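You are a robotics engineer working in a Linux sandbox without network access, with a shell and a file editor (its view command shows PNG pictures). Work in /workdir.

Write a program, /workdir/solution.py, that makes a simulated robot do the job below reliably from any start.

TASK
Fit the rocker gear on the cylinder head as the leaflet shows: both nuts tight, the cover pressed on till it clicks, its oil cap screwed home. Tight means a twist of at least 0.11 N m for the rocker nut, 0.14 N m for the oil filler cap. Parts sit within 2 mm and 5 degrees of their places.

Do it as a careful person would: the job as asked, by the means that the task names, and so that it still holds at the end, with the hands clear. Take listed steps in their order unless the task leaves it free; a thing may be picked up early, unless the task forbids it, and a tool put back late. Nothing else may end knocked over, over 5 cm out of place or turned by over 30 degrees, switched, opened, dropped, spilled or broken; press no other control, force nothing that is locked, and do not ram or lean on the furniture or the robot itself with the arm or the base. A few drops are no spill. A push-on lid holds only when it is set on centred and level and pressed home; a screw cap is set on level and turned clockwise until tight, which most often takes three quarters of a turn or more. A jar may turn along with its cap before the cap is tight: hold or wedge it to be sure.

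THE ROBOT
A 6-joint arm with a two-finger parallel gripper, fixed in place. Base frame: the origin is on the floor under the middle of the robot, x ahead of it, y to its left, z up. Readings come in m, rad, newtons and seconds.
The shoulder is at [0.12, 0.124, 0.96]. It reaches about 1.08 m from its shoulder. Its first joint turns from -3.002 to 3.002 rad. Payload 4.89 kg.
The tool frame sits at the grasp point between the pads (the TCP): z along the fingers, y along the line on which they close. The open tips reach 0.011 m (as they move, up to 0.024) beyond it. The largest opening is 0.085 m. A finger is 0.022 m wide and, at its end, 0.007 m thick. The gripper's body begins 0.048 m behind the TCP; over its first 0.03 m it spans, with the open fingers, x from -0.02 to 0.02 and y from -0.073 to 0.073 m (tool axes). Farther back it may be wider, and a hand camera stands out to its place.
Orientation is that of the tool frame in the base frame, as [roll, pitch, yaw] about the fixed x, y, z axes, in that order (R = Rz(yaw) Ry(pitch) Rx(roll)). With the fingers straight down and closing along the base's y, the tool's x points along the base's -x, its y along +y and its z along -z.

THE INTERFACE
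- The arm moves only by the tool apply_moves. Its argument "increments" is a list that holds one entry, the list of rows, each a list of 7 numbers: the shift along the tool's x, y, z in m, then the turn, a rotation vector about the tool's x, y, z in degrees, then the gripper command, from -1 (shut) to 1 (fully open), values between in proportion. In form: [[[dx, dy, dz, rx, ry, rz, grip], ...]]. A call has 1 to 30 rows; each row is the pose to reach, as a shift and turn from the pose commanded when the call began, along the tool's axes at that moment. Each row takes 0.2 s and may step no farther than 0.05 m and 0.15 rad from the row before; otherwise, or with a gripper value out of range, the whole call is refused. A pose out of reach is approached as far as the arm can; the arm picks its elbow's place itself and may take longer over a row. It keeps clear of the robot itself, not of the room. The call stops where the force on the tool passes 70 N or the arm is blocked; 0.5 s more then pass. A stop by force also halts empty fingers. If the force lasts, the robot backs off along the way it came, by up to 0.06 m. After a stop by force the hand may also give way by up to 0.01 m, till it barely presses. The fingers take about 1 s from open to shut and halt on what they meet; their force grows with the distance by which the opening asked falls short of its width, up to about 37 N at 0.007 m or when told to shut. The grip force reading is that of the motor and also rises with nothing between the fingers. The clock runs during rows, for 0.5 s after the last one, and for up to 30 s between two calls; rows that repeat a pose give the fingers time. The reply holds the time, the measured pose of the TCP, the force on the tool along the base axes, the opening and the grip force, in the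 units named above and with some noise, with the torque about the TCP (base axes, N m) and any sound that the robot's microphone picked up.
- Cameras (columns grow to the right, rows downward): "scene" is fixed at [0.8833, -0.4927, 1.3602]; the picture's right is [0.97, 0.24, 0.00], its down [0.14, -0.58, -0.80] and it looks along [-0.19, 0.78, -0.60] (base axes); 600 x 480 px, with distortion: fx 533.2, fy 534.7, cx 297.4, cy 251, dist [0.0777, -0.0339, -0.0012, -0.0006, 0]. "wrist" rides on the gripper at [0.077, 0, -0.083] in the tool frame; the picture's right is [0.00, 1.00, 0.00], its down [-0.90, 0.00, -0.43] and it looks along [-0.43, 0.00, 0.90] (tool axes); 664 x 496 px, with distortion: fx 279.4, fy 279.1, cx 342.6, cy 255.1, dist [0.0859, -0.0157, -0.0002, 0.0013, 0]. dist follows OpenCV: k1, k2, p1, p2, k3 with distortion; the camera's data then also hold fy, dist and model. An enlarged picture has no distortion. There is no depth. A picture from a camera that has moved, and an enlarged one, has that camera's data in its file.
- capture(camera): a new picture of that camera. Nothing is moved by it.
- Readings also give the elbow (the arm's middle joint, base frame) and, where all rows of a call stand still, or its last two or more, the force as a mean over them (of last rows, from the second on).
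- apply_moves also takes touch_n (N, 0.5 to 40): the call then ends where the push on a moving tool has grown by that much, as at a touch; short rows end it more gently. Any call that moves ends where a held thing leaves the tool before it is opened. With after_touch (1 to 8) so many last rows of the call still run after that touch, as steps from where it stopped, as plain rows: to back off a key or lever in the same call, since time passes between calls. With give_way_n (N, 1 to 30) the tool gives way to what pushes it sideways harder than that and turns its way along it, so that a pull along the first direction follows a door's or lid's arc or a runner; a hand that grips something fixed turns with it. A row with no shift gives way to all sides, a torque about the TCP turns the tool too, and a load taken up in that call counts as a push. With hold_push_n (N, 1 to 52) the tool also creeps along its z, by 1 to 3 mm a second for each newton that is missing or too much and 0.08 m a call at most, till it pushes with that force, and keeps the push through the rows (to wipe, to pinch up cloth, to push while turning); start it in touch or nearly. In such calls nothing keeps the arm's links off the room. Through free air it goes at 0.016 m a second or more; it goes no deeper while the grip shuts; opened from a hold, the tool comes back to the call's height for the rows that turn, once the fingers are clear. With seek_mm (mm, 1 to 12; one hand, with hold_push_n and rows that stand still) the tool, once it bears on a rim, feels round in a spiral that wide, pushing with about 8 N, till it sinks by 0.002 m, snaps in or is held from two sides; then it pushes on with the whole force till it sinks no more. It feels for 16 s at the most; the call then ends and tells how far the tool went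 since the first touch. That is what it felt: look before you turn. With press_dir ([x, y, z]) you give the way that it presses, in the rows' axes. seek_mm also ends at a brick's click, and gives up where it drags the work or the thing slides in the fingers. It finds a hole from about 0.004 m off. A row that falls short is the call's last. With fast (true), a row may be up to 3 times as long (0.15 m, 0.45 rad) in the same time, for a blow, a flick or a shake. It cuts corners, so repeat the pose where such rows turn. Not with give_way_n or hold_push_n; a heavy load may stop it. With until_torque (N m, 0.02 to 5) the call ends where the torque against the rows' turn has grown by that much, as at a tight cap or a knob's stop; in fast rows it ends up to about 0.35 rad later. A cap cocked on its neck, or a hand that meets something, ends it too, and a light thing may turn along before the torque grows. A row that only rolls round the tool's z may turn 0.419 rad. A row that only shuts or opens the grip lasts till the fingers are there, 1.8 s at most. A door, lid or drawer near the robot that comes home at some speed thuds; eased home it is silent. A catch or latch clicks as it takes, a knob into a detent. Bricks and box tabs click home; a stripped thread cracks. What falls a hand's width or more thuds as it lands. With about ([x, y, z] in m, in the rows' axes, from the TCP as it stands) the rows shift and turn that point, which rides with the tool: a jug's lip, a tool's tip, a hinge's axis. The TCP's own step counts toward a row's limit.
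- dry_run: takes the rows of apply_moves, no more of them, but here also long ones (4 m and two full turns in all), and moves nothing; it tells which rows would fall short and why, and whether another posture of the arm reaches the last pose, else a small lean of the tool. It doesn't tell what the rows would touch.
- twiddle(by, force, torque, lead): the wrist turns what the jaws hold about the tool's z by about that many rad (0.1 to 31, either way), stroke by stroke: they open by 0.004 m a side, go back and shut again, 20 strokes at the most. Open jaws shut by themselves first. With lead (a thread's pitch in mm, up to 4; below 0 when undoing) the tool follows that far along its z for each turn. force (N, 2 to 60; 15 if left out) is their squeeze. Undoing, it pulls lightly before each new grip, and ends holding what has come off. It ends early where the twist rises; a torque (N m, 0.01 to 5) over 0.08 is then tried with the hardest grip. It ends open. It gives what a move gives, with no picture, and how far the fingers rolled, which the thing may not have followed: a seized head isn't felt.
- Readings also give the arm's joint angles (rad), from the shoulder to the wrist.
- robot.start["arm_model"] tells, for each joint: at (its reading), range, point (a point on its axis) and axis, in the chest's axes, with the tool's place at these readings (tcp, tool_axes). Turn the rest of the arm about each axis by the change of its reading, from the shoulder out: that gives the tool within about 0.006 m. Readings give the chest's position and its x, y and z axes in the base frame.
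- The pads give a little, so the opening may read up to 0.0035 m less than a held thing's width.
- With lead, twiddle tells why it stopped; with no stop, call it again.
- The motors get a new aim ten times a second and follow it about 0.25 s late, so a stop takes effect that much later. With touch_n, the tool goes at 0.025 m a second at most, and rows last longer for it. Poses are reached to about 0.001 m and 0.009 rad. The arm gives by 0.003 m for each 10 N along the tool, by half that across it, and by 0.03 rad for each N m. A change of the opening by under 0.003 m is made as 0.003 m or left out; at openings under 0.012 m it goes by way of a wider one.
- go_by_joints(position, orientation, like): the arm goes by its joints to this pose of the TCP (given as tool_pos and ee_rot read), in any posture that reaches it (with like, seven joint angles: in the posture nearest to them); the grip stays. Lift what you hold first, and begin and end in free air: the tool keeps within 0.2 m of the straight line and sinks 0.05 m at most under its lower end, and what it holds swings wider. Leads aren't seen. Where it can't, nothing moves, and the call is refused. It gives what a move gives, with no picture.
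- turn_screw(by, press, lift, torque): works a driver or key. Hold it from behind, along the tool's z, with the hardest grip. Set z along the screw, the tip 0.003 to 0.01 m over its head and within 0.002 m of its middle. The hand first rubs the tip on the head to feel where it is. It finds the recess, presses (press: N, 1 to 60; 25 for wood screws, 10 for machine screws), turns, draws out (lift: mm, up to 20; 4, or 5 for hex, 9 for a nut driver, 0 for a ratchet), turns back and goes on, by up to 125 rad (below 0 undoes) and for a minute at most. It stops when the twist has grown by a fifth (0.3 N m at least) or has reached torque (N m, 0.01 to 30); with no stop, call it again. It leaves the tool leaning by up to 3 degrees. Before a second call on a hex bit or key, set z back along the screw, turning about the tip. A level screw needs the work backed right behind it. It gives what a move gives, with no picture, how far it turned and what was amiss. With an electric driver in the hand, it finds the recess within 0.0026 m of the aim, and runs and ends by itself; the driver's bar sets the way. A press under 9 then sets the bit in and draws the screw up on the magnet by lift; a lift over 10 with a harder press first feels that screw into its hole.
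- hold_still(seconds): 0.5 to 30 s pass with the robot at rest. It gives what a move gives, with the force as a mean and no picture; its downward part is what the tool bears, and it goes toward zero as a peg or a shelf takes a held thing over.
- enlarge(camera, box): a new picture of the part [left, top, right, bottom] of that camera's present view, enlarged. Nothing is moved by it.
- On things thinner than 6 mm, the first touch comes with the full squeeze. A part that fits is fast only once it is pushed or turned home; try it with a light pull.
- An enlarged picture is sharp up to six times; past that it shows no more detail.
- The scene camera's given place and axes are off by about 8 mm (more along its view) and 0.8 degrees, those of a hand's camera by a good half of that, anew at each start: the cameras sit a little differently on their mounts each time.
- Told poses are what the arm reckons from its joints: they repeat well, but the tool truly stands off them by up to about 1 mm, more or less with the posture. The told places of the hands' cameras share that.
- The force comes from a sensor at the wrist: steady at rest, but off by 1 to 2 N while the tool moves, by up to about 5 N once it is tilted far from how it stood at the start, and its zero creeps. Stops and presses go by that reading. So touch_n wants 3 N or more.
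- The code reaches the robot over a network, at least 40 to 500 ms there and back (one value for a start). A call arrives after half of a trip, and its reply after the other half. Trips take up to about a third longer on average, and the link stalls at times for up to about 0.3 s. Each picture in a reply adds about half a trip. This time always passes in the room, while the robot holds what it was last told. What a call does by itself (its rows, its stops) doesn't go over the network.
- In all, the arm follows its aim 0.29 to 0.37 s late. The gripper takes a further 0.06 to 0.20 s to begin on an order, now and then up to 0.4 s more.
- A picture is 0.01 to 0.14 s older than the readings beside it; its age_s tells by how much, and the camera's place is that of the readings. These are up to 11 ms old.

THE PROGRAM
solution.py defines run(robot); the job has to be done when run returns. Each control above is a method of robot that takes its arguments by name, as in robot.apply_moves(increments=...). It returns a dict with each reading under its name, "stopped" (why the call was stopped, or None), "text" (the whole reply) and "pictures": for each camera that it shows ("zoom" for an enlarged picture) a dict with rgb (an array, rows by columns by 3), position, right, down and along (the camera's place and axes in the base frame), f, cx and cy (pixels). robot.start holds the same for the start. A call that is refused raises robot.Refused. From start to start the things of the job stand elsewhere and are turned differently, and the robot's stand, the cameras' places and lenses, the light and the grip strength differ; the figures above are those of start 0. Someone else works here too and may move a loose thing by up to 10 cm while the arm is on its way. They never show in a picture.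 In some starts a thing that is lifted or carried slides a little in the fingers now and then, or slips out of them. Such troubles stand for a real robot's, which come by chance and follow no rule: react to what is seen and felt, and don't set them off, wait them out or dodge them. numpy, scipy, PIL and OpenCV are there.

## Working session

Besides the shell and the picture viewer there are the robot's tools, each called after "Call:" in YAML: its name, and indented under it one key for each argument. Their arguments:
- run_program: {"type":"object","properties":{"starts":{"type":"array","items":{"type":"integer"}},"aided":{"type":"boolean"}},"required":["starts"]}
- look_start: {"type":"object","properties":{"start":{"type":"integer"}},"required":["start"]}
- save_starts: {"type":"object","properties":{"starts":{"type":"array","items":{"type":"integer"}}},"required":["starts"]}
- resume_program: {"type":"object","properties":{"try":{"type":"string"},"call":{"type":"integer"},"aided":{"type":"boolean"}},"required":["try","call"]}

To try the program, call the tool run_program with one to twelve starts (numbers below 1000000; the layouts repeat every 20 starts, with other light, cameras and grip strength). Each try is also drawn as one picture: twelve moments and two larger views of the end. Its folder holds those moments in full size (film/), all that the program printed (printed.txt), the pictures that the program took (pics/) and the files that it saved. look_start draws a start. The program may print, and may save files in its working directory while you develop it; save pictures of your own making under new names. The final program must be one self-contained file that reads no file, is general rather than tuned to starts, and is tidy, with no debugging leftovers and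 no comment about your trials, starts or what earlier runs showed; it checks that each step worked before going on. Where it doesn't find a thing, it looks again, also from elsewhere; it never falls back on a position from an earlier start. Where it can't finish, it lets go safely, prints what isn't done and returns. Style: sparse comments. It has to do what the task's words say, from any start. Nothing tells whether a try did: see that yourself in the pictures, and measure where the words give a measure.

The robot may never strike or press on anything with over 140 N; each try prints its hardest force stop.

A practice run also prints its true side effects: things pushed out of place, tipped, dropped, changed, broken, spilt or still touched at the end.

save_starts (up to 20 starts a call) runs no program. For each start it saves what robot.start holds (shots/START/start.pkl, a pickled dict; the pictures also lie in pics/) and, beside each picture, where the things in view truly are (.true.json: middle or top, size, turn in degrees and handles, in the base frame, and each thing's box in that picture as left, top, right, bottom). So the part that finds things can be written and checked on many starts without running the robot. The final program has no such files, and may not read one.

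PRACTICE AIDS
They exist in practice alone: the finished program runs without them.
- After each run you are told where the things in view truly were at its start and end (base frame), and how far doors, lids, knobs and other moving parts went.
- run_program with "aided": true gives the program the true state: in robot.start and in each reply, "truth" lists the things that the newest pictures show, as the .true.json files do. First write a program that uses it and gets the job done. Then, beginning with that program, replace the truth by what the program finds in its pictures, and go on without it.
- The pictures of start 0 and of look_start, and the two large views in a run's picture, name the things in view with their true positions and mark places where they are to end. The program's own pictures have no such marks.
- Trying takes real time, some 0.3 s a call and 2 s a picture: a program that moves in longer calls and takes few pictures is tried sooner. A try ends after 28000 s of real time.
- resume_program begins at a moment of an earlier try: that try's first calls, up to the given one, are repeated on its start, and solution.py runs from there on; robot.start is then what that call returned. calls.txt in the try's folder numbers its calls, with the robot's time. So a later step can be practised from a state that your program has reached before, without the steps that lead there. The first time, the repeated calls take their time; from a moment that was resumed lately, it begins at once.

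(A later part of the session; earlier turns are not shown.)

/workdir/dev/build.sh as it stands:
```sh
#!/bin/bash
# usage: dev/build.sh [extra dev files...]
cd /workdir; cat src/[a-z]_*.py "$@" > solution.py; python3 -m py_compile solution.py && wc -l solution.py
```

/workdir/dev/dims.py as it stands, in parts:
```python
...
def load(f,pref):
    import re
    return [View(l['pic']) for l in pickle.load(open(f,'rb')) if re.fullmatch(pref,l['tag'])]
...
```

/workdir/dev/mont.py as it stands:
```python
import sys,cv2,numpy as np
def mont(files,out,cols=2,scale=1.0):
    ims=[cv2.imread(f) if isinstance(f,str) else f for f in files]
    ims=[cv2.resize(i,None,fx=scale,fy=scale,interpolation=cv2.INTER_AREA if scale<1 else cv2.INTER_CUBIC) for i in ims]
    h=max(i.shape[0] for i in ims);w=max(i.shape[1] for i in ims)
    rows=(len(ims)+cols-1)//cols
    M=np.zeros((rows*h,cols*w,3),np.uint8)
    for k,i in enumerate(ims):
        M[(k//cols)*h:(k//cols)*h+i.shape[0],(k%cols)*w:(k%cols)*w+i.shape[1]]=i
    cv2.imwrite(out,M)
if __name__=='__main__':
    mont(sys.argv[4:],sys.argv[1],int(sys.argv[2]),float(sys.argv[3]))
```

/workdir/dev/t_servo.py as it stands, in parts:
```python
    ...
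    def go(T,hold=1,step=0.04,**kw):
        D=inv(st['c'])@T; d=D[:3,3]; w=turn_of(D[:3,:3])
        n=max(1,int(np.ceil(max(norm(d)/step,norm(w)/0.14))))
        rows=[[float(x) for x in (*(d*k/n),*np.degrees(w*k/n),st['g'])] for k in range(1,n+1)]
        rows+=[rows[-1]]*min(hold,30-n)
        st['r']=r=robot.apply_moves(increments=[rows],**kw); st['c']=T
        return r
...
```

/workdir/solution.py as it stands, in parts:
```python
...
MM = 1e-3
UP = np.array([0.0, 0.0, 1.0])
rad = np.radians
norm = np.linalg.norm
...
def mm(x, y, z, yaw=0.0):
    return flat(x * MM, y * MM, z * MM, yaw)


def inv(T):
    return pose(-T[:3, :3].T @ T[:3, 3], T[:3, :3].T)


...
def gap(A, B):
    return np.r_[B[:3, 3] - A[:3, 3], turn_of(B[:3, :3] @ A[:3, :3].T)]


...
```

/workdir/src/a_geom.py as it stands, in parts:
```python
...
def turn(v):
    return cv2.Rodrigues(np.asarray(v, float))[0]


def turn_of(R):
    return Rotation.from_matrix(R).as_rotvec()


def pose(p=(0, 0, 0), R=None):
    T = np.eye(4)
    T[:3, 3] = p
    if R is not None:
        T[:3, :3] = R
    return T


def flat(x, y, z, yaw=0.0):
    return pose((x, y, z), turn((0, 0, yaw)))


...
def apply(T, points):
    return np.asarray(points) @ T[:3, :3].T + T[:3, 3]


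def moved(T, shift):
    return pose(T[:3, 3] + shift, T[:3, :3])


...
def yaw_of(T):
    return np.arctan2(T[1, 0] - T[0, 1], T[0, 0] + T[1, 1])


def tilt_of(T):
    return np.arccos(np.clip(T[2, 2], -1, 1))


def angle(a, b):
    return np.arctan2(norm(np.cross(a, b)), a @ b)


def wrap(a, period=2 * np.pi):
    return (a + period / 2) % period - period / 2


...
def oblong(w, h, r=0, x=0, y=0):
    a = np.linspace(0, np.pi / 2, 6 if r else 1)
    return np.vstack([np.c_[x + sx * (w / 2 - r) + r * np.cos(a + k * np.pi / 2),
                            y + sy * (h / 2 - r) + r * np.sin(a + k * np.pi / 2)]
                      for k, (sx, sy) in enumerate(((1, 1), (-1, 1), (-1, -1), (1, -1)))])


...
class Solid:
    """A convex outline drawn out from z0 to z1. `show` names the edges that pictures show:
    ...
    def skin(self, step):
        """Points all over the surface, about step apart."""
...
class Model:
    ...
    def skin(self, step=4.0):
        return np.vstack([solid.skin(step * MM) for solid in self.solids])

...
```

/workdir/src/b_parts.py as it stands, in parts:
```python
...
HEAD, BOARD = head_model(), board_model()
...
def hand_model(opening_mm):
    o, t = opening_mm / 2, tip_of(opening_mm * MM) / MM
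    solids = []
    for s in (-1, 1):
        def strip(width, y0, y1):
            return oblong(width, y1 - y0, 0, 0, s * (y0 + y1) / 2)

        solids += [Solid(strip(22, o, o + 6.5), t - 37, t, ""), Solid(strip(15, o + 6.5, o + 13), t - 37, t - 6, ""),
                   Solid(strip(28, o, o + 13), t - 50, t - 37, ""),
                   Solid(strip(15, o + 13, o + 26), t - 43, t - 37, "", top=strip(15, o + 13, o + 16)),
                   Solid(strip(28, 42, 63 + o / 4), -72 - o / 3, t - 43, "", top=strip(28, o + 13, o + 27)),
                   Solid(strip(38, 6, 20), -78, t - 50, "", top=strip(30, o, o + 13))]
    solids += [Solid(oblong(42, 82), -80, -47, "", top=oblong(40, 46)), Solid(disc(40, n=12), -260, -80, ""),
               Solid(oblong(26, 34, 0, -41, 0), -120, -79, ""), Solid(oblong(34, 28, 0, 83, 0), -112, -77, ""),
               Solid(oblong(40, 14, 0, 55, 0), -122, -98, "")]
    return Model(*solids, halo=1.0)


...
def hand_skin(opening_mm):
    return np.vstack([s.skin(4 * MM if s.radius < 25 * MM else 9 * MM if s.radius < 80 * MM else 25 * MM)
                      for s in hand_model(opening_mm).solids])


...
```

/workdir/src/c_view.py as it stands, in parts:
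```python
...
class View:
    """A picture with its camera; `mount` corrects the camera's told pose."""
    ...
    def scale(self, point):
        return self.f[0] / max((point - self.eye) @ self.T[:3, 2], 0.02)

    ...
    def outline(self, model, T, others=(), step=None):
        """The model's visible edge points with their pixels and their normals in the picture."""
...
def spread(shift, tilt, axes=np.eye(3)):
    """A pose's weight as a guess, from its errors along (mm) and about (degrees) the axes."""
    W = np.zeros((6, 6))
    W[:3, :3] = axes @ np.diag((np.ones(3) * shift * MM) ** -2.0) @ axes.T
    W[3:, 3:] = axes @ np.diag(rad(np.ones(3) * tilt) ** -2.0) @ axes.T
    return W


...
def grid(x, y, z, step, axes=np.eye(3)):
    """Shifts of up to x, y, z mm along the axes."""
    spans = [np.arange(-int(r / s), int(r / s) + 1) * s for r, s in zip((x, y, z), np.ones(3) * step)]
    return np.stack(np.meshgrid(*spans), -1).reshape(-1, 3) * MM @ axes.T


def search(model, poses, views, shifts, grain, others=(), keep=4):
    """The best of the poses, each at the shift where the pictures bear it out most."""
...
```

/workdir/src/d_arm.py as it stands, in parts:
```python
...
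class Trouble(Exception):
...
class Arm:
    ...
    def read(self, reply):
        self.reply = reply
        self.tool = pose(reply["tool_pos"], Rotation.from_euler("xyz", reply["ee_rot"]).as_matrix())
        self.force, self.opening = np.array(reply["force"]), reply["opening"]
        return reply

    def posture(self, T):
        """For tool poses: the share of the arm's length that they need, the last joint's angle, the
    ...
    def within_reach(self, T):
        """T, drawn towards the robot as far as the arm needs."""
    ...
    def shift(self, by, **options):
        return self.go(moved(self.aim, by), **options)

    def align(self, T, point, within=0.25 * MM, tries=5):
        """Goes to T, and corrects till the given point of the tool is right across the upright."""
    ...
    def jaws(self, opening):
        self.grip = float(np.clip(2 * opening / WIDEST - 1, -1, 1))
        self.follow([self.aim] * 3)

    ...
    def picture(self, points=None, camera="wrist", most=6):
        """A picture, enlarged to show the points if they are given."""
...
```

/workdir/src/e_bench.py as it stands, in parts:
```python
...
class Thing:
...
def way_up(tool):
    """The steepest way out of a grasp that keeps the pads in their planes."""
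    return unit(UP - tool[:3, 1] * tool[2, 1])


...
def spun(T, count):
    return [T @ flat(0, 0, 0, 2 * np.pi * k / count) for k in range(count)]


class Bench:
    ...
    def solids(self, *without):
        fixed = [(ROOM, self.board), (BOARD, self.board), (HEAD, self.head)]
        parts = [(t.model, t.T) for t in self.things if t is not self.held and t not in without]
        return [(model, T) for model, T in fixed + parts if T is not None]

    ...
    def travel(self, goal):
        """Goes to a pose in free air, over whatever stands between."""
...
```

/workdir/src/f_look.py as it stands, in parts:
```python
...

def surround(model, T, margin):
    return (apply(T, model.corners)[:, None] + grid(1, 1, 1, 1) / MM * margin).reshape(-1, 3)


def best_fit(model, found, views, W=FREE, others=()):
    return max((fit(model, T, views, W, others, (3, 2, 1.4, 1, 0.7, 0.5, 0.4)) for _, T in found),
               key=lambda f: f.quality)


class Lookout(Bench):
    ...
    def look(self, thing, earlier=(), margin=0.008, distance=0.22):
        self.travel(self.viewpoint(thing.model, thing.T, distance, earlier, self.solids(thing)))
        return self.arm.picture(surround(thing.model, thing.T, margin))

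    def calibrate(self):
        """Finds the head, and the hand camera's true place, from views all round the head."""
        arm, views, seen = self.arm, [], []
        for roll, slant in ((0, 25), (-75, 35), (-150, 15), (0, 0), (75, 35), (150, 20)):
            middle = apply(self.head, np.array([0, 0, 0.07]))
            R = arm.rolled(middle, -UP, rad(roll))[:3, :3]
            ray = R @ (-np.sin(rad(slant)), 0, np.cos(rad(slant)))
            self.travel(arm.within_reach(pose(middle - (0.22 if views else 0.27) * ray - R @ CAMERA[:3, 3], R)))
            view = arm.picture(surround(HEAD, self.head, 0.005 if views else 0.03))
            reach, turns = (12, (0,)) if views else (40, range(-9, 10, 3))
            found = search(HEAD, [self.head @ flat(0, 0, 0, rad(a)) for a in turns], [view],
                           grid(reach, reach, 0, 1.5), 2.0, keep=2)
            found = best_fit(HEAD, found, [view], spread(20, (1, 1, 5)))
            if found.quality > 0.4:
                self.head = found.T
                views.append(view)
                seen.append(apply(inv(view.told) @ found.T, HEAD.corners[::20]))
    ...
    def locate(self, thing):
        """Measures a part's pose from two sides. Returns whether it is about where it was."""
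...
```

```bash
cd /workdir; cat > src/h_job.py <<'E'


# ---------------------------------------------------------------- the job

def nearest_seat(kind, seat, T):
    """The seat, turned about its axis as near to T as the part's shape allows."""
    yaw = yaw_of(inv(seat) @ T)
    if kind.turns and not kind.screwed:
        yaw -= wrap(yaw, 2 * np.pi / kind.turns)
    return seat @ flat(0, 0, 0, yaw)


class Job(Finder):
    def pick(self, thing, plan):
        arm, width = self.arm, plan.grasp.width
        rise = way_up(plan.pick)
        self.travel(arm.within_reach(moved(plan.pick, rise * 0.04)))
        arm.jaws(width + 2 * plan.spare)
        if arm.go(plan.pick, step=0.005, touch_n=5) and norm(gap(arm.tool, plan.pick)[:3]) > 0.002:
            arm.shift(rise * 0.04)
            raise Trouble("the fingers met something on the way to the " + thing.kind.name)
        arm.align(plan.pick, np.zeros(3), 0.4 * MM, 2)
        arm.jaws(width - 0.008)
        if not width - 0.0045 < arm.opening < width + 0.003 or arm.opening < 0.0008:
            arm.jaws(width + 2 * plan.spare)
            arm.shift(rise * 0.04)
            raise Trouble("the fingers missed the " + thing.kind.name)
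        self.held, self.width, arm.holding = thing, width, True
        off = (inv(arm.tool) @ plan.pick)[:3, 3]
        self.in_hand = moved(inv(plan.grasp.tool), off * (1, 0, 1))
        arm.go(arm.within_reach(moved(arm.aim, UP * 0.04)), step=0.01)

    def let_go(self):
        arm = self.arm
        self.held.T = arm.tool @ self.in_hand
        self.held, arm.holding = None, False
        arm.jaws(max(self.width + 0.008, 0.013))
        arm.go(arm.within_reach(moved(arm.aim, way_up(arm.aim) * 0.045)), step=0.01)

    def sight(self, step):
        """Measures the head and how the part sits in the fingers."""
        arm, thing = self.arm, self.held
        T = arm.tool @ self.in_hand
        below = moved(nearest_seat(thing.kind, self.head @ step.seat, T), UP * step.entry)
        view = arm.picture(np.r_[surround(thing.model, T, 0.006), surround(thing.model, below, 0.006)])
        T = view.tool @ self.in_hand
        axes = view.tool[:3, :3]
        found = fit(thing.model, T, [view], spread((0.6, 0.3, 0.3), (1, 2, 1), axes), reaches=(1.4, 1, 0.7, 0.5, 0.4))
        self.in_hand = inv(view.tool) @ found.T
        head = fit(HEAD, self.head, [view], spread((0.4, 0.4, 0.15), 0.05), self.solids()[3:] + [(thing.model, found.T)],
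                   reaches=(1, 0.7, 0.5, 0.4))
        self.head = head.T

    def tool_for(self, step, height):
        seat = nearest_seat(step.kind, self.head @ step.seat, self.arm.tool @ self.in_hand)
        return moved(seat, UP * height) @ inv(self.in_hand)

    def height(self, step):
        return (self.arm.tool @ self.in_hand)[2, 3] - (self.head @ step.seat)[2, 3]

    def lower(self, step, height, force, pace=0.002):
        return self.arm.go(moved(self.arm.aim, UP * (height - self.height(step))), step=pace, touch_n=force)

    def insert(self, step):
        arm = self.arm
        for attempt in range(4):
            self.sight(step)
            arm.align(self.tool_for(step, step.entry + 0.003), self.in_hand[:3, 3])
            self.lower(step, step.entry - 0.005, 4, 0.001)
            if self.height(step) < step.entry - 0.003:
                self.lower(step, step.release - 0.003, 8)
                return
            arm.shift(UP * 0.006)
        raise Trouble("the %s doesn't go in" % step.kind.name)

    def fetch(self, step):
        thing = min((t for t in self.things if t.kind is step.kind and not t.fitted),
                    key=lambda t: norm(t.middle - self.head[:3, 3]))
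        if not self.locate(thing):
            raise Trouble("the %s isn't where it was" % step.kind.name)
        seat = moved(self.head @ step.seat, UP * step.release)
        goals = spun(seat, 24 if step.kind.screwed else step.kind.turns or 24)
        plan = self.plan(thing, goals, step.entry + 0.02, step.kind.screwed)
        if plan is None:
            raise Trouble("there is no way to grip the " + step.kind.name)
        self.pick(thing, plan)
        above = moved(plan.goal, UP * (0.125 + self.head[2, 3] - plan.goal[2, 3]))
        self.travel(above @ inv(self.in_hand))
        self.arm.go(moved(plan.goal, UP * (step.entry - step.release + 0.008)) @ inv(self.in_hand), step=0.01)
        return thing
E
cat > src/g_find.py <<'E'


class Finder(Lookout):
    pass
E
cat > dev/hooks.py <<'E'


# ================================================================ dev hooks
import pickle, time, os
np.set_printoptions(suppress=True, precision=2, linewidth=170)
DEV = dict(n=0, truth=None, t0=time.time(), depth=0, fits=[], job=None)
TRUTH_NAMES = {"pushrod guide plate": GUIDE_PLATE, "pushrod": PUSHROD, "rocker arm": ROCKER_ARM, "rocker pivot ball": PIVOT_BALL,
               "cork cover gasket": CORK_GASKET, "rocker nut": ROCKER_NUT, "rocker cover": ROCKER_COVER, "oil filler cap": OIL_CAP}
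MODEL_NAMES = {id(v): k for k, v in list(globals().items()) if isinstance(v, Model)}


def say(*a):
    job = DEV["job"]
    print("[%d %.0fs]" % (DEV.get("calls", 0), job.arm.reply["time"] if job else 0), *a, flush=True)


def pm(T):
    return "(%.2f %.2f %.2f | %.1f %.1f %.1f)" % (*(T[:3, 3] * 1e3), *np.degrees(turn_of(T[:3, :3])))


def dg(A, B):
    return gap(A, B) * ([1e3] * 3 + [57.3] * 3)


class Spy:
    def __init__(self, robot):
        self._r = robot
        self.start, self.Refused = robot.start, robot.Refused

    def __getattr__(self, name):
        f = getattr(self._r, name)

        def call(**kw):
            r = f(**kw)
            DEV["calls"] = DEV.get("calls", 0) + 1
            if r.get("truth"):
                DEV["truth"] = r["truth"]
            text = r["text"]
            tail = text[text.find("]]", text.find("chest axes")) + 2:].strip().replace("\n", " | ") if "chest axes" in text else ""
            opts = {k: v for k, v in kw.items() if k != "increments"}
            if name not in ("capture", "enlarge") and (opts or r["stopped"] or tail):
                say("  .", name, opts, "F", np.array(r["force"]), "Mz %.3f" % r["moment"][2], "o %.1f g %.0f" % (r["opening"] * 1e3, r["grip_force"]),
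                    tail.replace("the force on the tool changed by as much as was asked; the commanded pose now lies on the row's line, as far along as the tool got", "TOUCH"))
            return r
        return call


def overlay(tag, view, items):
    img = np.ascontiguousarray(view.rgb[..., ::-1])
    img = (255 * (img / 255.0) ** 0.7).astype(np.uint8)
    for k, (model, T, others) in enumerate(items):
        _, px, _ = view.outline(model, T, others, max(model.step, 7 / view.scale(apply(T, model.middle))))
        for u, v in px:
            cv2.circle(img, (int(u * 16), int(v * 16)), 12, ((0, 255, 0), (255, 0, 255), (255, 255, 0))[k % 3], -1, cv2.LINE_AA, 4)
    DEV["n"] += 1
    cv2.putText(img, "%d %s" % (DEV["n"], tag), (5, 20), 0, 0.6, (0, 0, 255), 2)
    cv2.imwrite("ov%03d_%s.jpg" % (DEV["n"], tag.split()[0]), img)


def watch(cls, name, after):
    plain = getattr(cls, name)

    def wrapped(self, *a, **k):
        first = len(DEV["fits"])
        t = time.process_time()
        out = plain(self, *a, **k)
        DEV["cpu"] = time.process_time() - t
        after(self, out, DEV["fits"][first:], *a, **k)
        return out
    setattr(cls, name, wrapped)


_fit = fit


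def fit(model, T, views, W=FREE, others=(), *a, **k):
    out = _fit(model, T, views, W, others, *a, **k)
    DEV["fits"].append((model, T, views, others, out))
    DEV["fits"][:-400] = [None] * len(DEV["fits"][:-400])
    return out


def true_of(kind, point):
    things = DEV["truth"] or []
    things = things["things"] if isinstance(things, dict) else things
    c = [t for t in things if TRUTH_NAMES.get(t["name"]) is kind]
    if not c:
        return ""
    t = min(c, key=lambda t: norm(np.array(t["centre"]) - point))
    return "true-est %s yaw %s tilt %s z %s" % ((np.array(t["centre"]) - point) * 1e3, t["yaw"], t["tilt"], t["foot_top_z"])


def after_locate(self, out, fits, thing, *a, **k):
    mine = [f for f in fits if f and f[4].T is thing.T] or fits[-1:]
    model, _, views, others, f = mine[-1]
    say("locate", thing.kind.name, out, "q", [round(x[4].quality, 2) for x in fits if x], "pts", f.points, "mid", thing.middle * 1e3,
        "yaw %.1f tilt %.1f" % (np.degrees(yaw_of(thing.T)), np.degrees(tilt_of(thing.T))), "in head", pm(inv(self.head) @ thing.T),
        true_of(thing.kind, thing.middle), "cpu %.1f" % DEV["cpu"])
    for v in views:
        overlay("loc " + thing.kind.name + " %.2f" % f.quality, v, [(model, f.T, others)])


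def after_sight(self, out, fits, *a, **k):
    last = {}
    for model, T, views, others, f in fits:
        say("sight", MODEL_NAMES[id(model)], "q %.2f n %d" % (f.quality, f.points), "moved", dg(T, f.T))
        last[id(model)] = (model, f.T, others)
    if self.held:
        say("  in hand", pm(self.in_hand), true_of(self.held.kind, apply(self.arm.tool @ self.in_hand, self.held.model.middle)))
    if fits:
        overlay("sight", fits[-1][2][0], list(last.values()))


def after_plan(self, out, fits, thing, *a, **k):
    if out is None:
        return say("plan: none; cpu %.1f" % DEV["cpu"])
    lean = lambda T: np.degrees(angle(T[:3, 2], -UP))
    put = out.goal @ out.grasp.tool
    say("plan", pm(out.grasp.tool), "w %.1f spare %.0f" % (out.grasp.width * 1e3, out.spare * 1e3), "lean %.0f/%.0f" % (lean(out.pick), lean(put)),
        "roll %.2f/%.2f stretch %.3f" % (self.arm.posture(out.pick).roll, self.arm.posture(put).roll, self.arm.posture(out.pick).stretch), "cpu %.1f" % DEV["cpu"])


def after_calibrate(self, out, fits, *a, **k):
    say("calibrated", pm(self.arm.mount), "head", pm(self.head), "q", [round(f[4].quality, 2) for f in fits], "cpu %.1f" % DEV["cpu"])


watch(Job, "locate", after_locate)
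watch(Job, "sight", after_sight)
watch(Job, "plan", after_plan)
watch(Job, "calibrate", after_calibrate)
watch(Job, "lower", lambda self, out, fits, step, h, *a, **k: say("lower to %.1f -> %.2f" % (h * 1e3, self.height(step) * 1e3), out,
                                                            "xy off", (inv(self.head @ step.seat) @ self.arm.tool @ self.in_hand)[:2, 3] * 1e3))


def hint(job, robot):
    truth = robot.start["truth"]
    things = truth["things"] if isinstance(truth, dict) else truth
    for t in things:
        yaw, c = rad(t["yaw"]), np.array(t["centre"])
        if t["name"] == "small cylinder head":
            job.head = flat(c[0], c[1], 0.732, yaw) @ mm(0, 8, 0)
        if t["name"] == "pushrod guide plate":
            job.board = flat(c[0], c[1], 0.742, yaw) @ inv(mm(-165, -105, 10))
        kind = TRUTH_NAMES.get(t["name"])
        if kind:
            R = turn((0, 0, yaw))
            job.things.append(Thing(kind, pose(c - R @ kind.model.middle, R)))


ALL_KINDS = {k.name: k for k in TRUTH_NAMES.values()}


def checkpoint(job, name, **extra):
    arm = job.arm
    state = dict(board=job.board, head=job.head, things=[{k: (v.name if k == "kind" else v) for k, v in vars(t).items() if k != "model"} for t in job.things],
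                 held=job.things.index(job.held) if job.held else None, extra=extra, calls=DEV.get("calls", 0),
                 job={k: v for k, v in vars(job).items() if k in ("in_hand", "width")},
                 arm={k: getattr(arm, k) for k in ("grip", "holding", "mount", "scene_mount", "aim", "bias")},
                 start={k: v for k, v in DEV["start"].items() if k != "truth"})
    pickle.dump(state, open("cp_%s.pkl" % name, "wb"))
    say("CHECKPOINT", name)


def restore(robot, path):
    state = pickle.load(open(path, "rb"))
    now, spy = robot.start, Spy(robot)
    spy.start = DEV["start"] = state["start"]
    job = DEV["job"] = Job(spy)
    job.arm.read(now)
    vars(job.arm).update(state["arm"])
    vars(job).update(state["job"])
    job.board, job.head = state["board"], state["head"]
    for d in state["things"]:
        t = Thing(ALL_KINDS[d.pop("kind")], d["T"])
        vars(t).update(d)
        job.things.append(t)
    job.held = None if state["held"] is None else job.things[state["held"]]
    DEV["calls"] = state["calls"]
    return job, state["extra"]


def begin(robot):
    DEV["start"] = robot.start
    job = DEV["job"] = Job(Spy(robot))
    return job
E
cat > dev/t1.py <<'E'


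def run(robot):
    job = begin(robot)
    hint(job, robot)
    job.calibrate()
    for k, step in enumerate(STEPS[:7]):
        checkpoint(job, k, k=k)
        thing = job.fetch(step)
        job.insert(step)
        job.let_go()
        thing.fitted = True
        thing.T = nearest_seat(step.kind, job.head @ step.seat, thing.T)
        others = job.solids(thing)[2:]
        views = [job.look(thing)]
        views.append(job.look(thing, views))
        f = fit(thing.model, thing.T, views, spread(2, 4), others, (3, 2, 1.4, 1, 0.7, 0.5, 0.4))
        say("seated", pm(inv(job.head) @ f.T), f.quality, true_of(thing.kind, apply(f.T, thing.model.middle)))
        for v in views:
            overlay("seat", v, [(thing.model, f.T, others)])
    checkpoint(job, 7, k=7)
E
dev/build.sh dev/hooks.py dev/t1.py
```

```text
1340 solution.py
```

Call:
run_program:
  starts: [0]
  aided: true

```text
start 0: the program crashed; ended at 25 s after 12 calls; force stops 0; side effects: none; picture: runs/006_start0/film.png
truly, at the start (base frame, m): small cylinder head middle [0.701, 0.305, 0.79], turned -45.0 degrees; pushrod guide plate middle [0.506, 0.343, 0.751], turned -45.0 degrees; pushrod middle [0.41, 0.438, 0.772], turned -45.0 degrees; rocker arm middle [0.875, -0.051, 0.736], turned 10.0 degrees; rocker pivot ball middle [0.788, 0.18, 0.745], turned -45.0 degrees; pushrod middle [0.449, 0.4, 0.772], turned -45.0 degrees; rocker arm middle [0.781, 0.395, 0.74], turned 53.0 degrees; rocker pivot ball middle [0.831, 0.138, 0.745], turned -45.0 degrees; cork cover gasket middle [0.569, 0.491, 0.743], turned -45.0 degrees; rocker nut middle [0.833, 0.182, 0.741], turned 59.0 degrees; rocker nut middle [0.957, 0.238, 0.741], turned 14.0 degrees; rocker cover middle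 [0.965, 0.108, 0.774], turned 27.0 degrees; oil filler cap middle [0.614, 0.2, 0.74], turned -159.0 degrees
truly, at the end (base frame, m): small cylinder head middle [0.701, 0.305, 0.79], turned -45.0 degrees; pushrod guide plate middle [0.506, 0.343, 0.751], turned -45.0 degrees; pushrod middle [0.41, 0.438, 0.772], turned -45.0 degrees; rocker arm middle [0.875, -0.051, 0.736], turned 10.0 degrees; rocker pivot ball middle [0.788, 0.18, 0.745], turned -45.0 degrees; pushrod middle [0.449, 0.4, 0.772], turned -45.0 degrees; rocker arm middle [0.781, 0.395, 0.74], turned 53.0 degrees; rocker pivot ball middle [0.831, 0.138, 0.745], turned -45.0 degrees; cork cover gasket middle [0.569, 0.491, 0.743], turned -45.0 degrees; rocker nut middle [0.833, 0.182, 0.741], turned 59.0 degrees; rocker nut middle [0.957, 0.238, 0.741], turned 14.0 degrees; rocker cover middle [0.965, 0.108, 0.774], turned 27.0 degrees; oil filler cap middle [0.614, 0.2, 0.74], turned -159.0 degrees; cylinder head board middle [0.697, 0.301, 0.741], turned -45.0 degrees; cylinder head leaflet middle [0.889, 0.544, 0.853], turned -44.0 degrees
Traceback (most recent call last):
  File "solution.py", line 1325, in run
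    job.calibrate()
    ~~~~~~~~~~~~~^^
  File "solution.py", line 1200, in wrapped
    out = plain(self, *a, **k)
  File "solution.py", line 991, in calibrate
    raise Trouble("the cylinder head can't be made out")
<run_path>.Trouble: the cylinder head can't be made out
```

```bash
cd /workdir; ls runs/006_start0/pics; wc -l src/*; python3 dev/mont.py /tmp/a.png 3 0.7 runs/006_start0/pics/*zoom*.png; cat runs/006_start0/printed.txt | head -20; cat $(ls runs/006_start0/pics/*zoom*.json | head -1)
```

```text
000_scene.json
000_scene.png
000_wrist.json
000_wrist.png
002_zoom.json
002_zoom.png
005_zoom.json
005_zoom.png
007_zoom.json
007_zoom.png
010_zoom.json
010_zoom.png
012_zoom.json
012_zoom.png
015_zoom.json
015_zoom.png
  226 src/a_geom.py
  161 src/b_parts.py
  232 src/c_view.py
  164 src/d_arm.py
  138 src/e_bench.py
  119 src/f_look.py
    4 src/g_find.py
   90 src/h_job.py
 1134 total
Traceback (most recent call last):
  File "solution.py", line 1325, in run
    job.calibrate()
    ~~~~~~~~~~~~~^^
  File "solution.py", line 1200, in wrapped
    out = plain(self, *a, **k)
  File "solution.py", line 991, in calibrate
    raise Trouble("the cylinder head can't be made out")
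<run_path>.Trouble: the cylinder head can't be made out
{"position": [0.5962, 0.2826, 1.0469], "right": [-0.2576, 0.9663, 0.0007], "down": [0.8725, 0.2322, 0.4299], "along": [0.4153, 0.1114, -0.9028], "f": 521.9, "cx": 332.0, "cy": 304.0, "age_s": 0.04}
```

View /tmp/a.png

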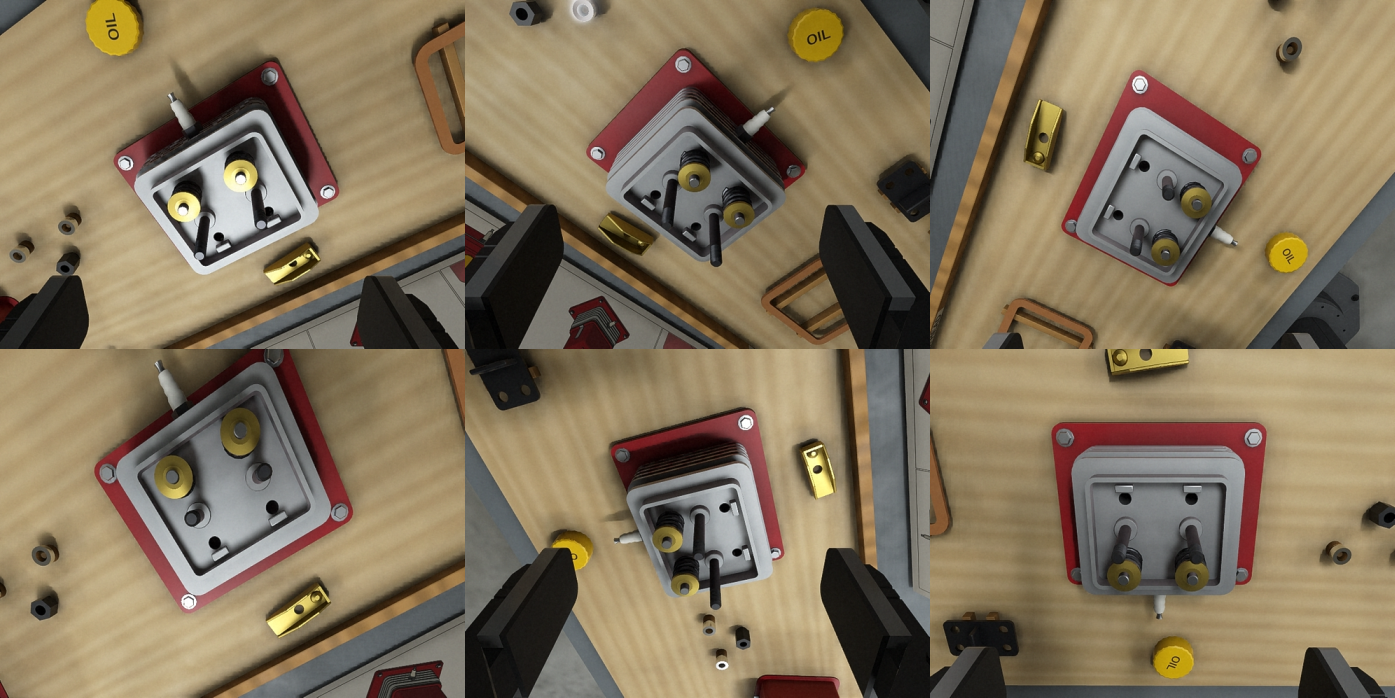

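```bash
cd /workdir; cat > dev/off.py <<'E'
"""Offline helpers: loads the library (src + hooks) and pictures of a run."""
import glob, json, os
_src = "".join(open(f).read() for f in sorted(glob.glob("/workdir/src/[a-z]_*.py"))) + open("/workdir/dev/hooks.py").read()
open("/tmp/lib.py", "w").write(_src)
exec(compile(_src, "/tmp/lib.py", "exec"))
import sys
sys.path.insert(0, "/workdir/dev")
from mont import mont


def load(path, mount=None):
    d = json.load(open(path.rsplit(".", 1)[0] + ".json"))
    d["rgb"] = np.ascontiguousarray(cv2.imread(path.rsplit(".", 1)[0] + ".png")[..., ::-1])
    return View(d, mount)


def drawn(view, items, gamma=0.7):
    img = (255 * (view.rgb[..., ::-1] / 255.0) ** gamma).astype(np.uint8).copy()
    for k, (model, T, *others) in enumerate(items):
        _, px, _ = view.outline(model, T, others[0] if others else (), max(model.step, 5 / view.scale(apply(T, model.middle))))
        for u, v in px:
            cv2.circle(img, (int(u * 16), int(v * 16)), 12, ((0, 255, 0), (255, 0, 255), (255, 255, 0))[k % 3], -1, cv2.LINE_AA, 4)
    return img
E
cat > /tmp/t.py <<'E'
exec(open('/workdir/dev/off.py').read())
H=flat(0.701,0.305,0.732,rad(-45))@mm(0,8,0)
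ims=[]
for f in sorted(glob.glob('runs/006_start0/pics/*zoom.png')):
    v=load(f)
    t=time.time()
    found=search(HEAD,[H],[v],grid(12,12,0,1.5),2.0)
    t1=time.time()
    r=best_fit(HEAD,found,[v],spread(20,(1,1,5)))
    print(found[0][0],dg(H,found[0][1]),dg(H,r.T),r.quality,r.points,t1-t,time.time()-t1)
    ims.append(drawn(v,[(HEAD,r.T)]))
mont(ims,'/tmp/a.png',3,1)
E
python3 /tmp/t.py
```

```text
0.39679167 [-3.  -1.5  0.   0.   0.   0. ] [-3.33 -3.01  2.95 -0.06 -0.39 -0.05] 0.7547070694653334 1094 0.016233205795288086 0.07680463790893555
0.42447808 [ 3.  -1.5  0.   0.   0.   0. ] [ 2.69 -2.41  2.5   0.15 -0.   -0.08] 0.7848953707102165 1035 0.013835430145263672 0.07445478439331055
0.42696226 [4.5 3.  0.  0.  0.  0. ] [ 3.76  2.97  2.6  -0.06  0.2   0.03] 0.8381138496277758 1086 0.014606952667236328 0.07669830322265625
0.40452227 [-3. -3.  0.  0.  0.  0.] [-3.13 -2.98  2.4  -0.09 -0.2   0.01] 0.8581509328384666 983 0.011347293853759766 0.07487368583679199
0.43204662 [-6.  3.  0.  0.  0.  0.] [-5.31  2.71  2.97 -0.13 -0.05 -0.04] 0.8191512720813315 1029 0.01404261589050293 0.07265186309814453
0.40681803 [0.  7.5 0.  0.  0.  0. ] [ 0.74  6.66  3.05  0.51 -0.59 -0.03] 0.8136125911308308 1047 0.014689207077026367 0.0757138729095459
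```

View /tmp/a.png

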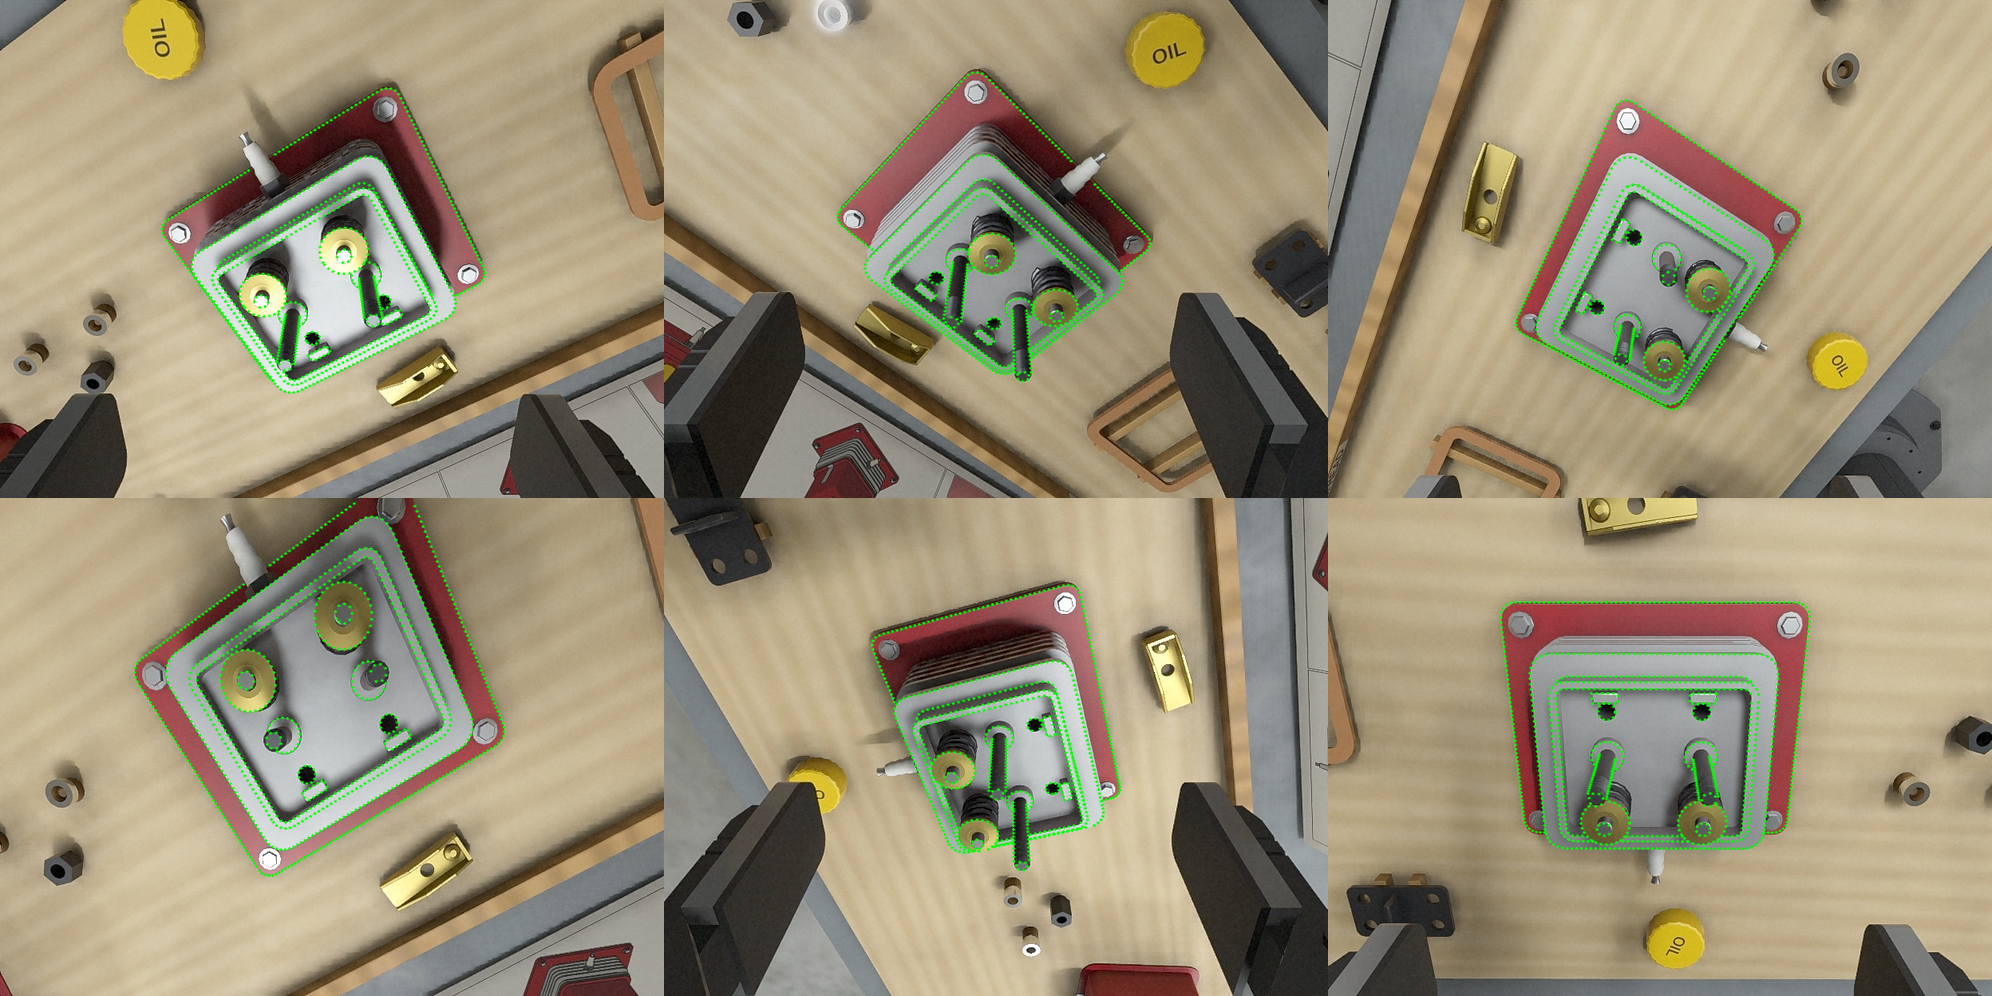

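```bash
cd /workdir; python3 - <<'E'
s=open('src/b_parts.py').read()
s=s.replace('''               Solid(oblong(26, 34, 0, -41, 0), -120, -79, ""), Solid(oblong(34, 28, 0, 83, 0), -112, -77, ""),
               Solid(oblong(40, 14, 0, 55, 0), -122, -98, "")]
''','''               Solid(oblong(26, 34, 0, -41, 0), -120, -79, "")]
''')
s=s.replace('''    return np.vstack([s.skin(4 * MM if s.radius < 25 * MM else 9 * MM if s.radius < 80 * MM else 25 * MM)
                      for s in hand_model(opening_mm).solids])''','''    camera = Solid(oblong(34, 28, 0, 83, 0), -112, -77), Solid(oblong(40, 14, 0, 55, 0), -122, -98)
    return np.vstack([s.skin(4 * MM if s.radius < 25 * MM else 9 * MM if s.radius < 80 * MM else 25 * MM)
                      for s in hand_model(opening_mm).solids + camera])''')
open('src/b_parts.py','w').write(s)
s=open('src/f_look.py').read()
s=s.replace("view = arm.picture(surround(HEAD, self.head, 0.005 if views else 0.03))","view = arm.picture(apply(self.head, DECK) if views else surround(HEAD, self.head, 0.03))")
s=s.replace('''def surround(''','''DECK = np.r_[HEAD.solids[1].high * (1.2, 1.2, 1), [(0, 0, 0.125)]]


def surround(''')
open('src/f_look.py','w').write(s)
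E
dev/build.sh dev/hooks.py dev/t1.py
```

```text
1343 solution.py
```

Call:
run_program:
  starts: [0]
  aided: true

```text
start 0: the program ran to its end; ended at 447 s after 212 calls; force stops 0; side effects: none; picture: runs/007_start0/film.png
truly, at the start (base frame, m): small cylinder head middle [0.701, 0.305, 0.79], turned -45.0 degrees; pushrod guide plate middle [0.506, 0.343, 0.751], turned -45.0 degrees; pushrod middle [0.41, 0.438, 0.772], turned -45.0 degrees; rocker arm middle [0.875, -0.051, 0.736], turned 10.0 degrees; rocker pivot ball middle [0.788, 0.18, 0.745], turned -45.0 degrees; pushrod middle [0.449, 0.4, 0.772], turned -45.0 degrees; rocker arm middle [0.781, 0.395, 0.74], turned 53.0 degrees; rocker pivot ball middle [0.831, 0.138, 0.745], turned -45.0 degrees; cork cover gasket middle [0.569, 0.491, 0.743], turned -45.0 degrees; rocker nut middle [0.833, 0.182, 0.741], turned 59.0 degrees; rocker nut middle [0.957, 0.238, 0.741], turned 14.0 degrees; rocker cover middle [0.965, 0.108, 0.774], turned 27.0 degrees; oil filler cap middle [0.614, 0.2, 0.74], turned -159.0 degrees
truly, at the end (base frame, m): small cylinder head middle [0.701, 0.305, 0.79], turned -45.0 degrees; pushrod guide plate middle [0.717, 0.32, 0.807], turned -45.0 degrees; pushrod middle [0.739, 0.311, 0.786], turned -41.0 degrees; rocker arm middle [0.724, 0.296, 0.832], turned -45.0 degrees; rocker pivot ball middle [0.693, 0.329, 0.833], turned -31.0 degrees; pushrod middle [0.707, 0.342, 0.786], turned -35.0 degrees; rocker arm middle [0.693, 0.327, 0.832], turned -45.0 degrees; rocker pivot ball middle [0.725, 0.297, 0.833], turned -38.0 degrees; cork cover gasket middle [0.569, 0.491, 0.743], turned -45.0 degrees; rocker nut middle [0.833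, 0.182, 0.741], turned 59.0 degrees; rocker nut middle [0.957, 0.238, 0.741], turned 14.0 degrees; rocker cover middle [0.965, 0.108, 0.774], turned 27.0 degrees; oil filler cap middle [0.614, 0.2, 0.74], turned -159.0 degrees; cylinder head board middle [0.697, 0.301, 0.741], turned -45.0 degrees; cylinder head leaflet middle [0.889, 0.544, 0.853], turned -44.0 degrees
  0.06]
[156 332s] seated (22.14 3.56 91.44 | -1.6 0.9 0.1) 0.7645505999780087 true-est [0.29 0.79 3.07] yaw -45.0 tilt 0 z [0.823, 0.84]
[156 332s] CHECKPOINT 5
[160 340s] locate pivot ball True q [np.float64(0.96), np.float64(0.95), np.float64(0.93)] pts 352 mid [788.34 179.99 742.04] yaw 0.4 tilt 0.8 in head (150.06 -34.54 7.63 | 0.5 -0.7 45.4) true-est [-0.34  0.01  2.96] yaw -45.0 tilt 0 z [0.74, 0.75] cpu 0.7
[160 340s] plan (0.00 0.00 28.71 | 0.0 180.0 0.0) w 15.0 spare 8 lean 1/0 roll 0.06/0.03 stretch 0.778 cpu 7.9
[163 352s]   . apply_moves {'touch_n': 5} F [-1.   0.4  0.4] Mz 0.010 o 31.3 g 0 
[169 364s] sight BALL q 0.98 n 116 moved [-0.17  0.03 -0.01 -0.14  0.07 -0.01]
[169 364s] sight HEAD q 0.71 n 92 moved [ 0.32  0.03  0.01 -0.01  0.   -0.  ]
[169 364s]   in hand (0.26 0.08 28.77 | 0.0 -179.9 -0.2) true-est [-0.09  0.61  3.47] yaw -30.0 tilt 1 z [0.856, 0.867]
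[176 372s]   . apply_moves {'touch_n': 4} F [-0.2  0.8  0.2] Mz 0.000 o 14.9 g 28 
[176 374s] lower to 12.0 -> 11.40 False xy off [-0.31 -0.41]
[177 374s]   . apply_moves {'touch_n': 8} F [-0.5  0.6  4.3] Mz 0.010 o 14.9 g 28 
[177 376s] lower to 5.5 -> 7.00 False xy off [-0.6  -0.41]
[183 387s] seated (-22.10 2.46 96.58 | -0.8 -0.3 59.1) 0.910289277595115 true-est [-0.15  0.81  2.29] yaw -31.0 tilt 0 z [0.828, 0.838]
[183 387s] CHECKPOINT 6
[187 397s] locate pivot ball True q [np.float64(0.91), np.float64(0.93), np.float64(0.84)] pts 352 mid [830.46 137.5  742.41] yaw 3.0 tilt 1.4 in head (209.75 -35.00 7.88 | 0.2 -1.4 48.0) true-est [0.54 0.5  2.59] yaw -45.0 tilt 0 z [0.74, 0.75] cpu 0.9
[187 397s] plan (0.00 0.00 28.71 | 0.0 180.0 0.0) w 15.0 spare 8 lean 1/0 roll -0.05/-0.03 stretch 0.816 cpu 7.2
[190 409s]   . apply_moves {'touch_n': 5} F [-0.4  0.6  0.4] Mz 0.000 o 30.7 g 0 
[198 424s] sight BALL q 0.97 n 116 moved [-0.22  0.05 -0.07 -0.2   1.34 -0.04]
[198 424s] sight HEAD q 0.76 n 85 moved [-0.33  0.23 -0.03  0.01  0.    0.  ]
[198 424s]   in hand (-0.26 0.11 28.57 | 0.1 -178.6 0.2) true-est [0.83 0.62 2.27] yaw -34.0 tilt 2 z [0.856, 0.867]
[205 432s]   . apply_moves {'touch_n': 4} F [-0.1  0.6  0.5] Mz 0.010 o 14.9 g 29 
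[205 434s] lower to 12.0 -> 12.48 False xy off [ 0.54 -0.36]
[206 434s]   . apply_moves {'touch_n': 8} F [-0.8  0.3  3.3] Mz 0.010 o 14.9 g 29 
[206 436s] lower to 5.5 -> 7.08 False xy off [ 0.6  -0.43]
[212 446s] seated (22.85 2.57 96.17 | -1.8 -0.3 60.9) 0.857581201038785 true-est [0.3  0.23 2.66] yaw -38.0 tilt 0 z [0.828, 0.838]
[212 446s] CHECKPOINT 7
```

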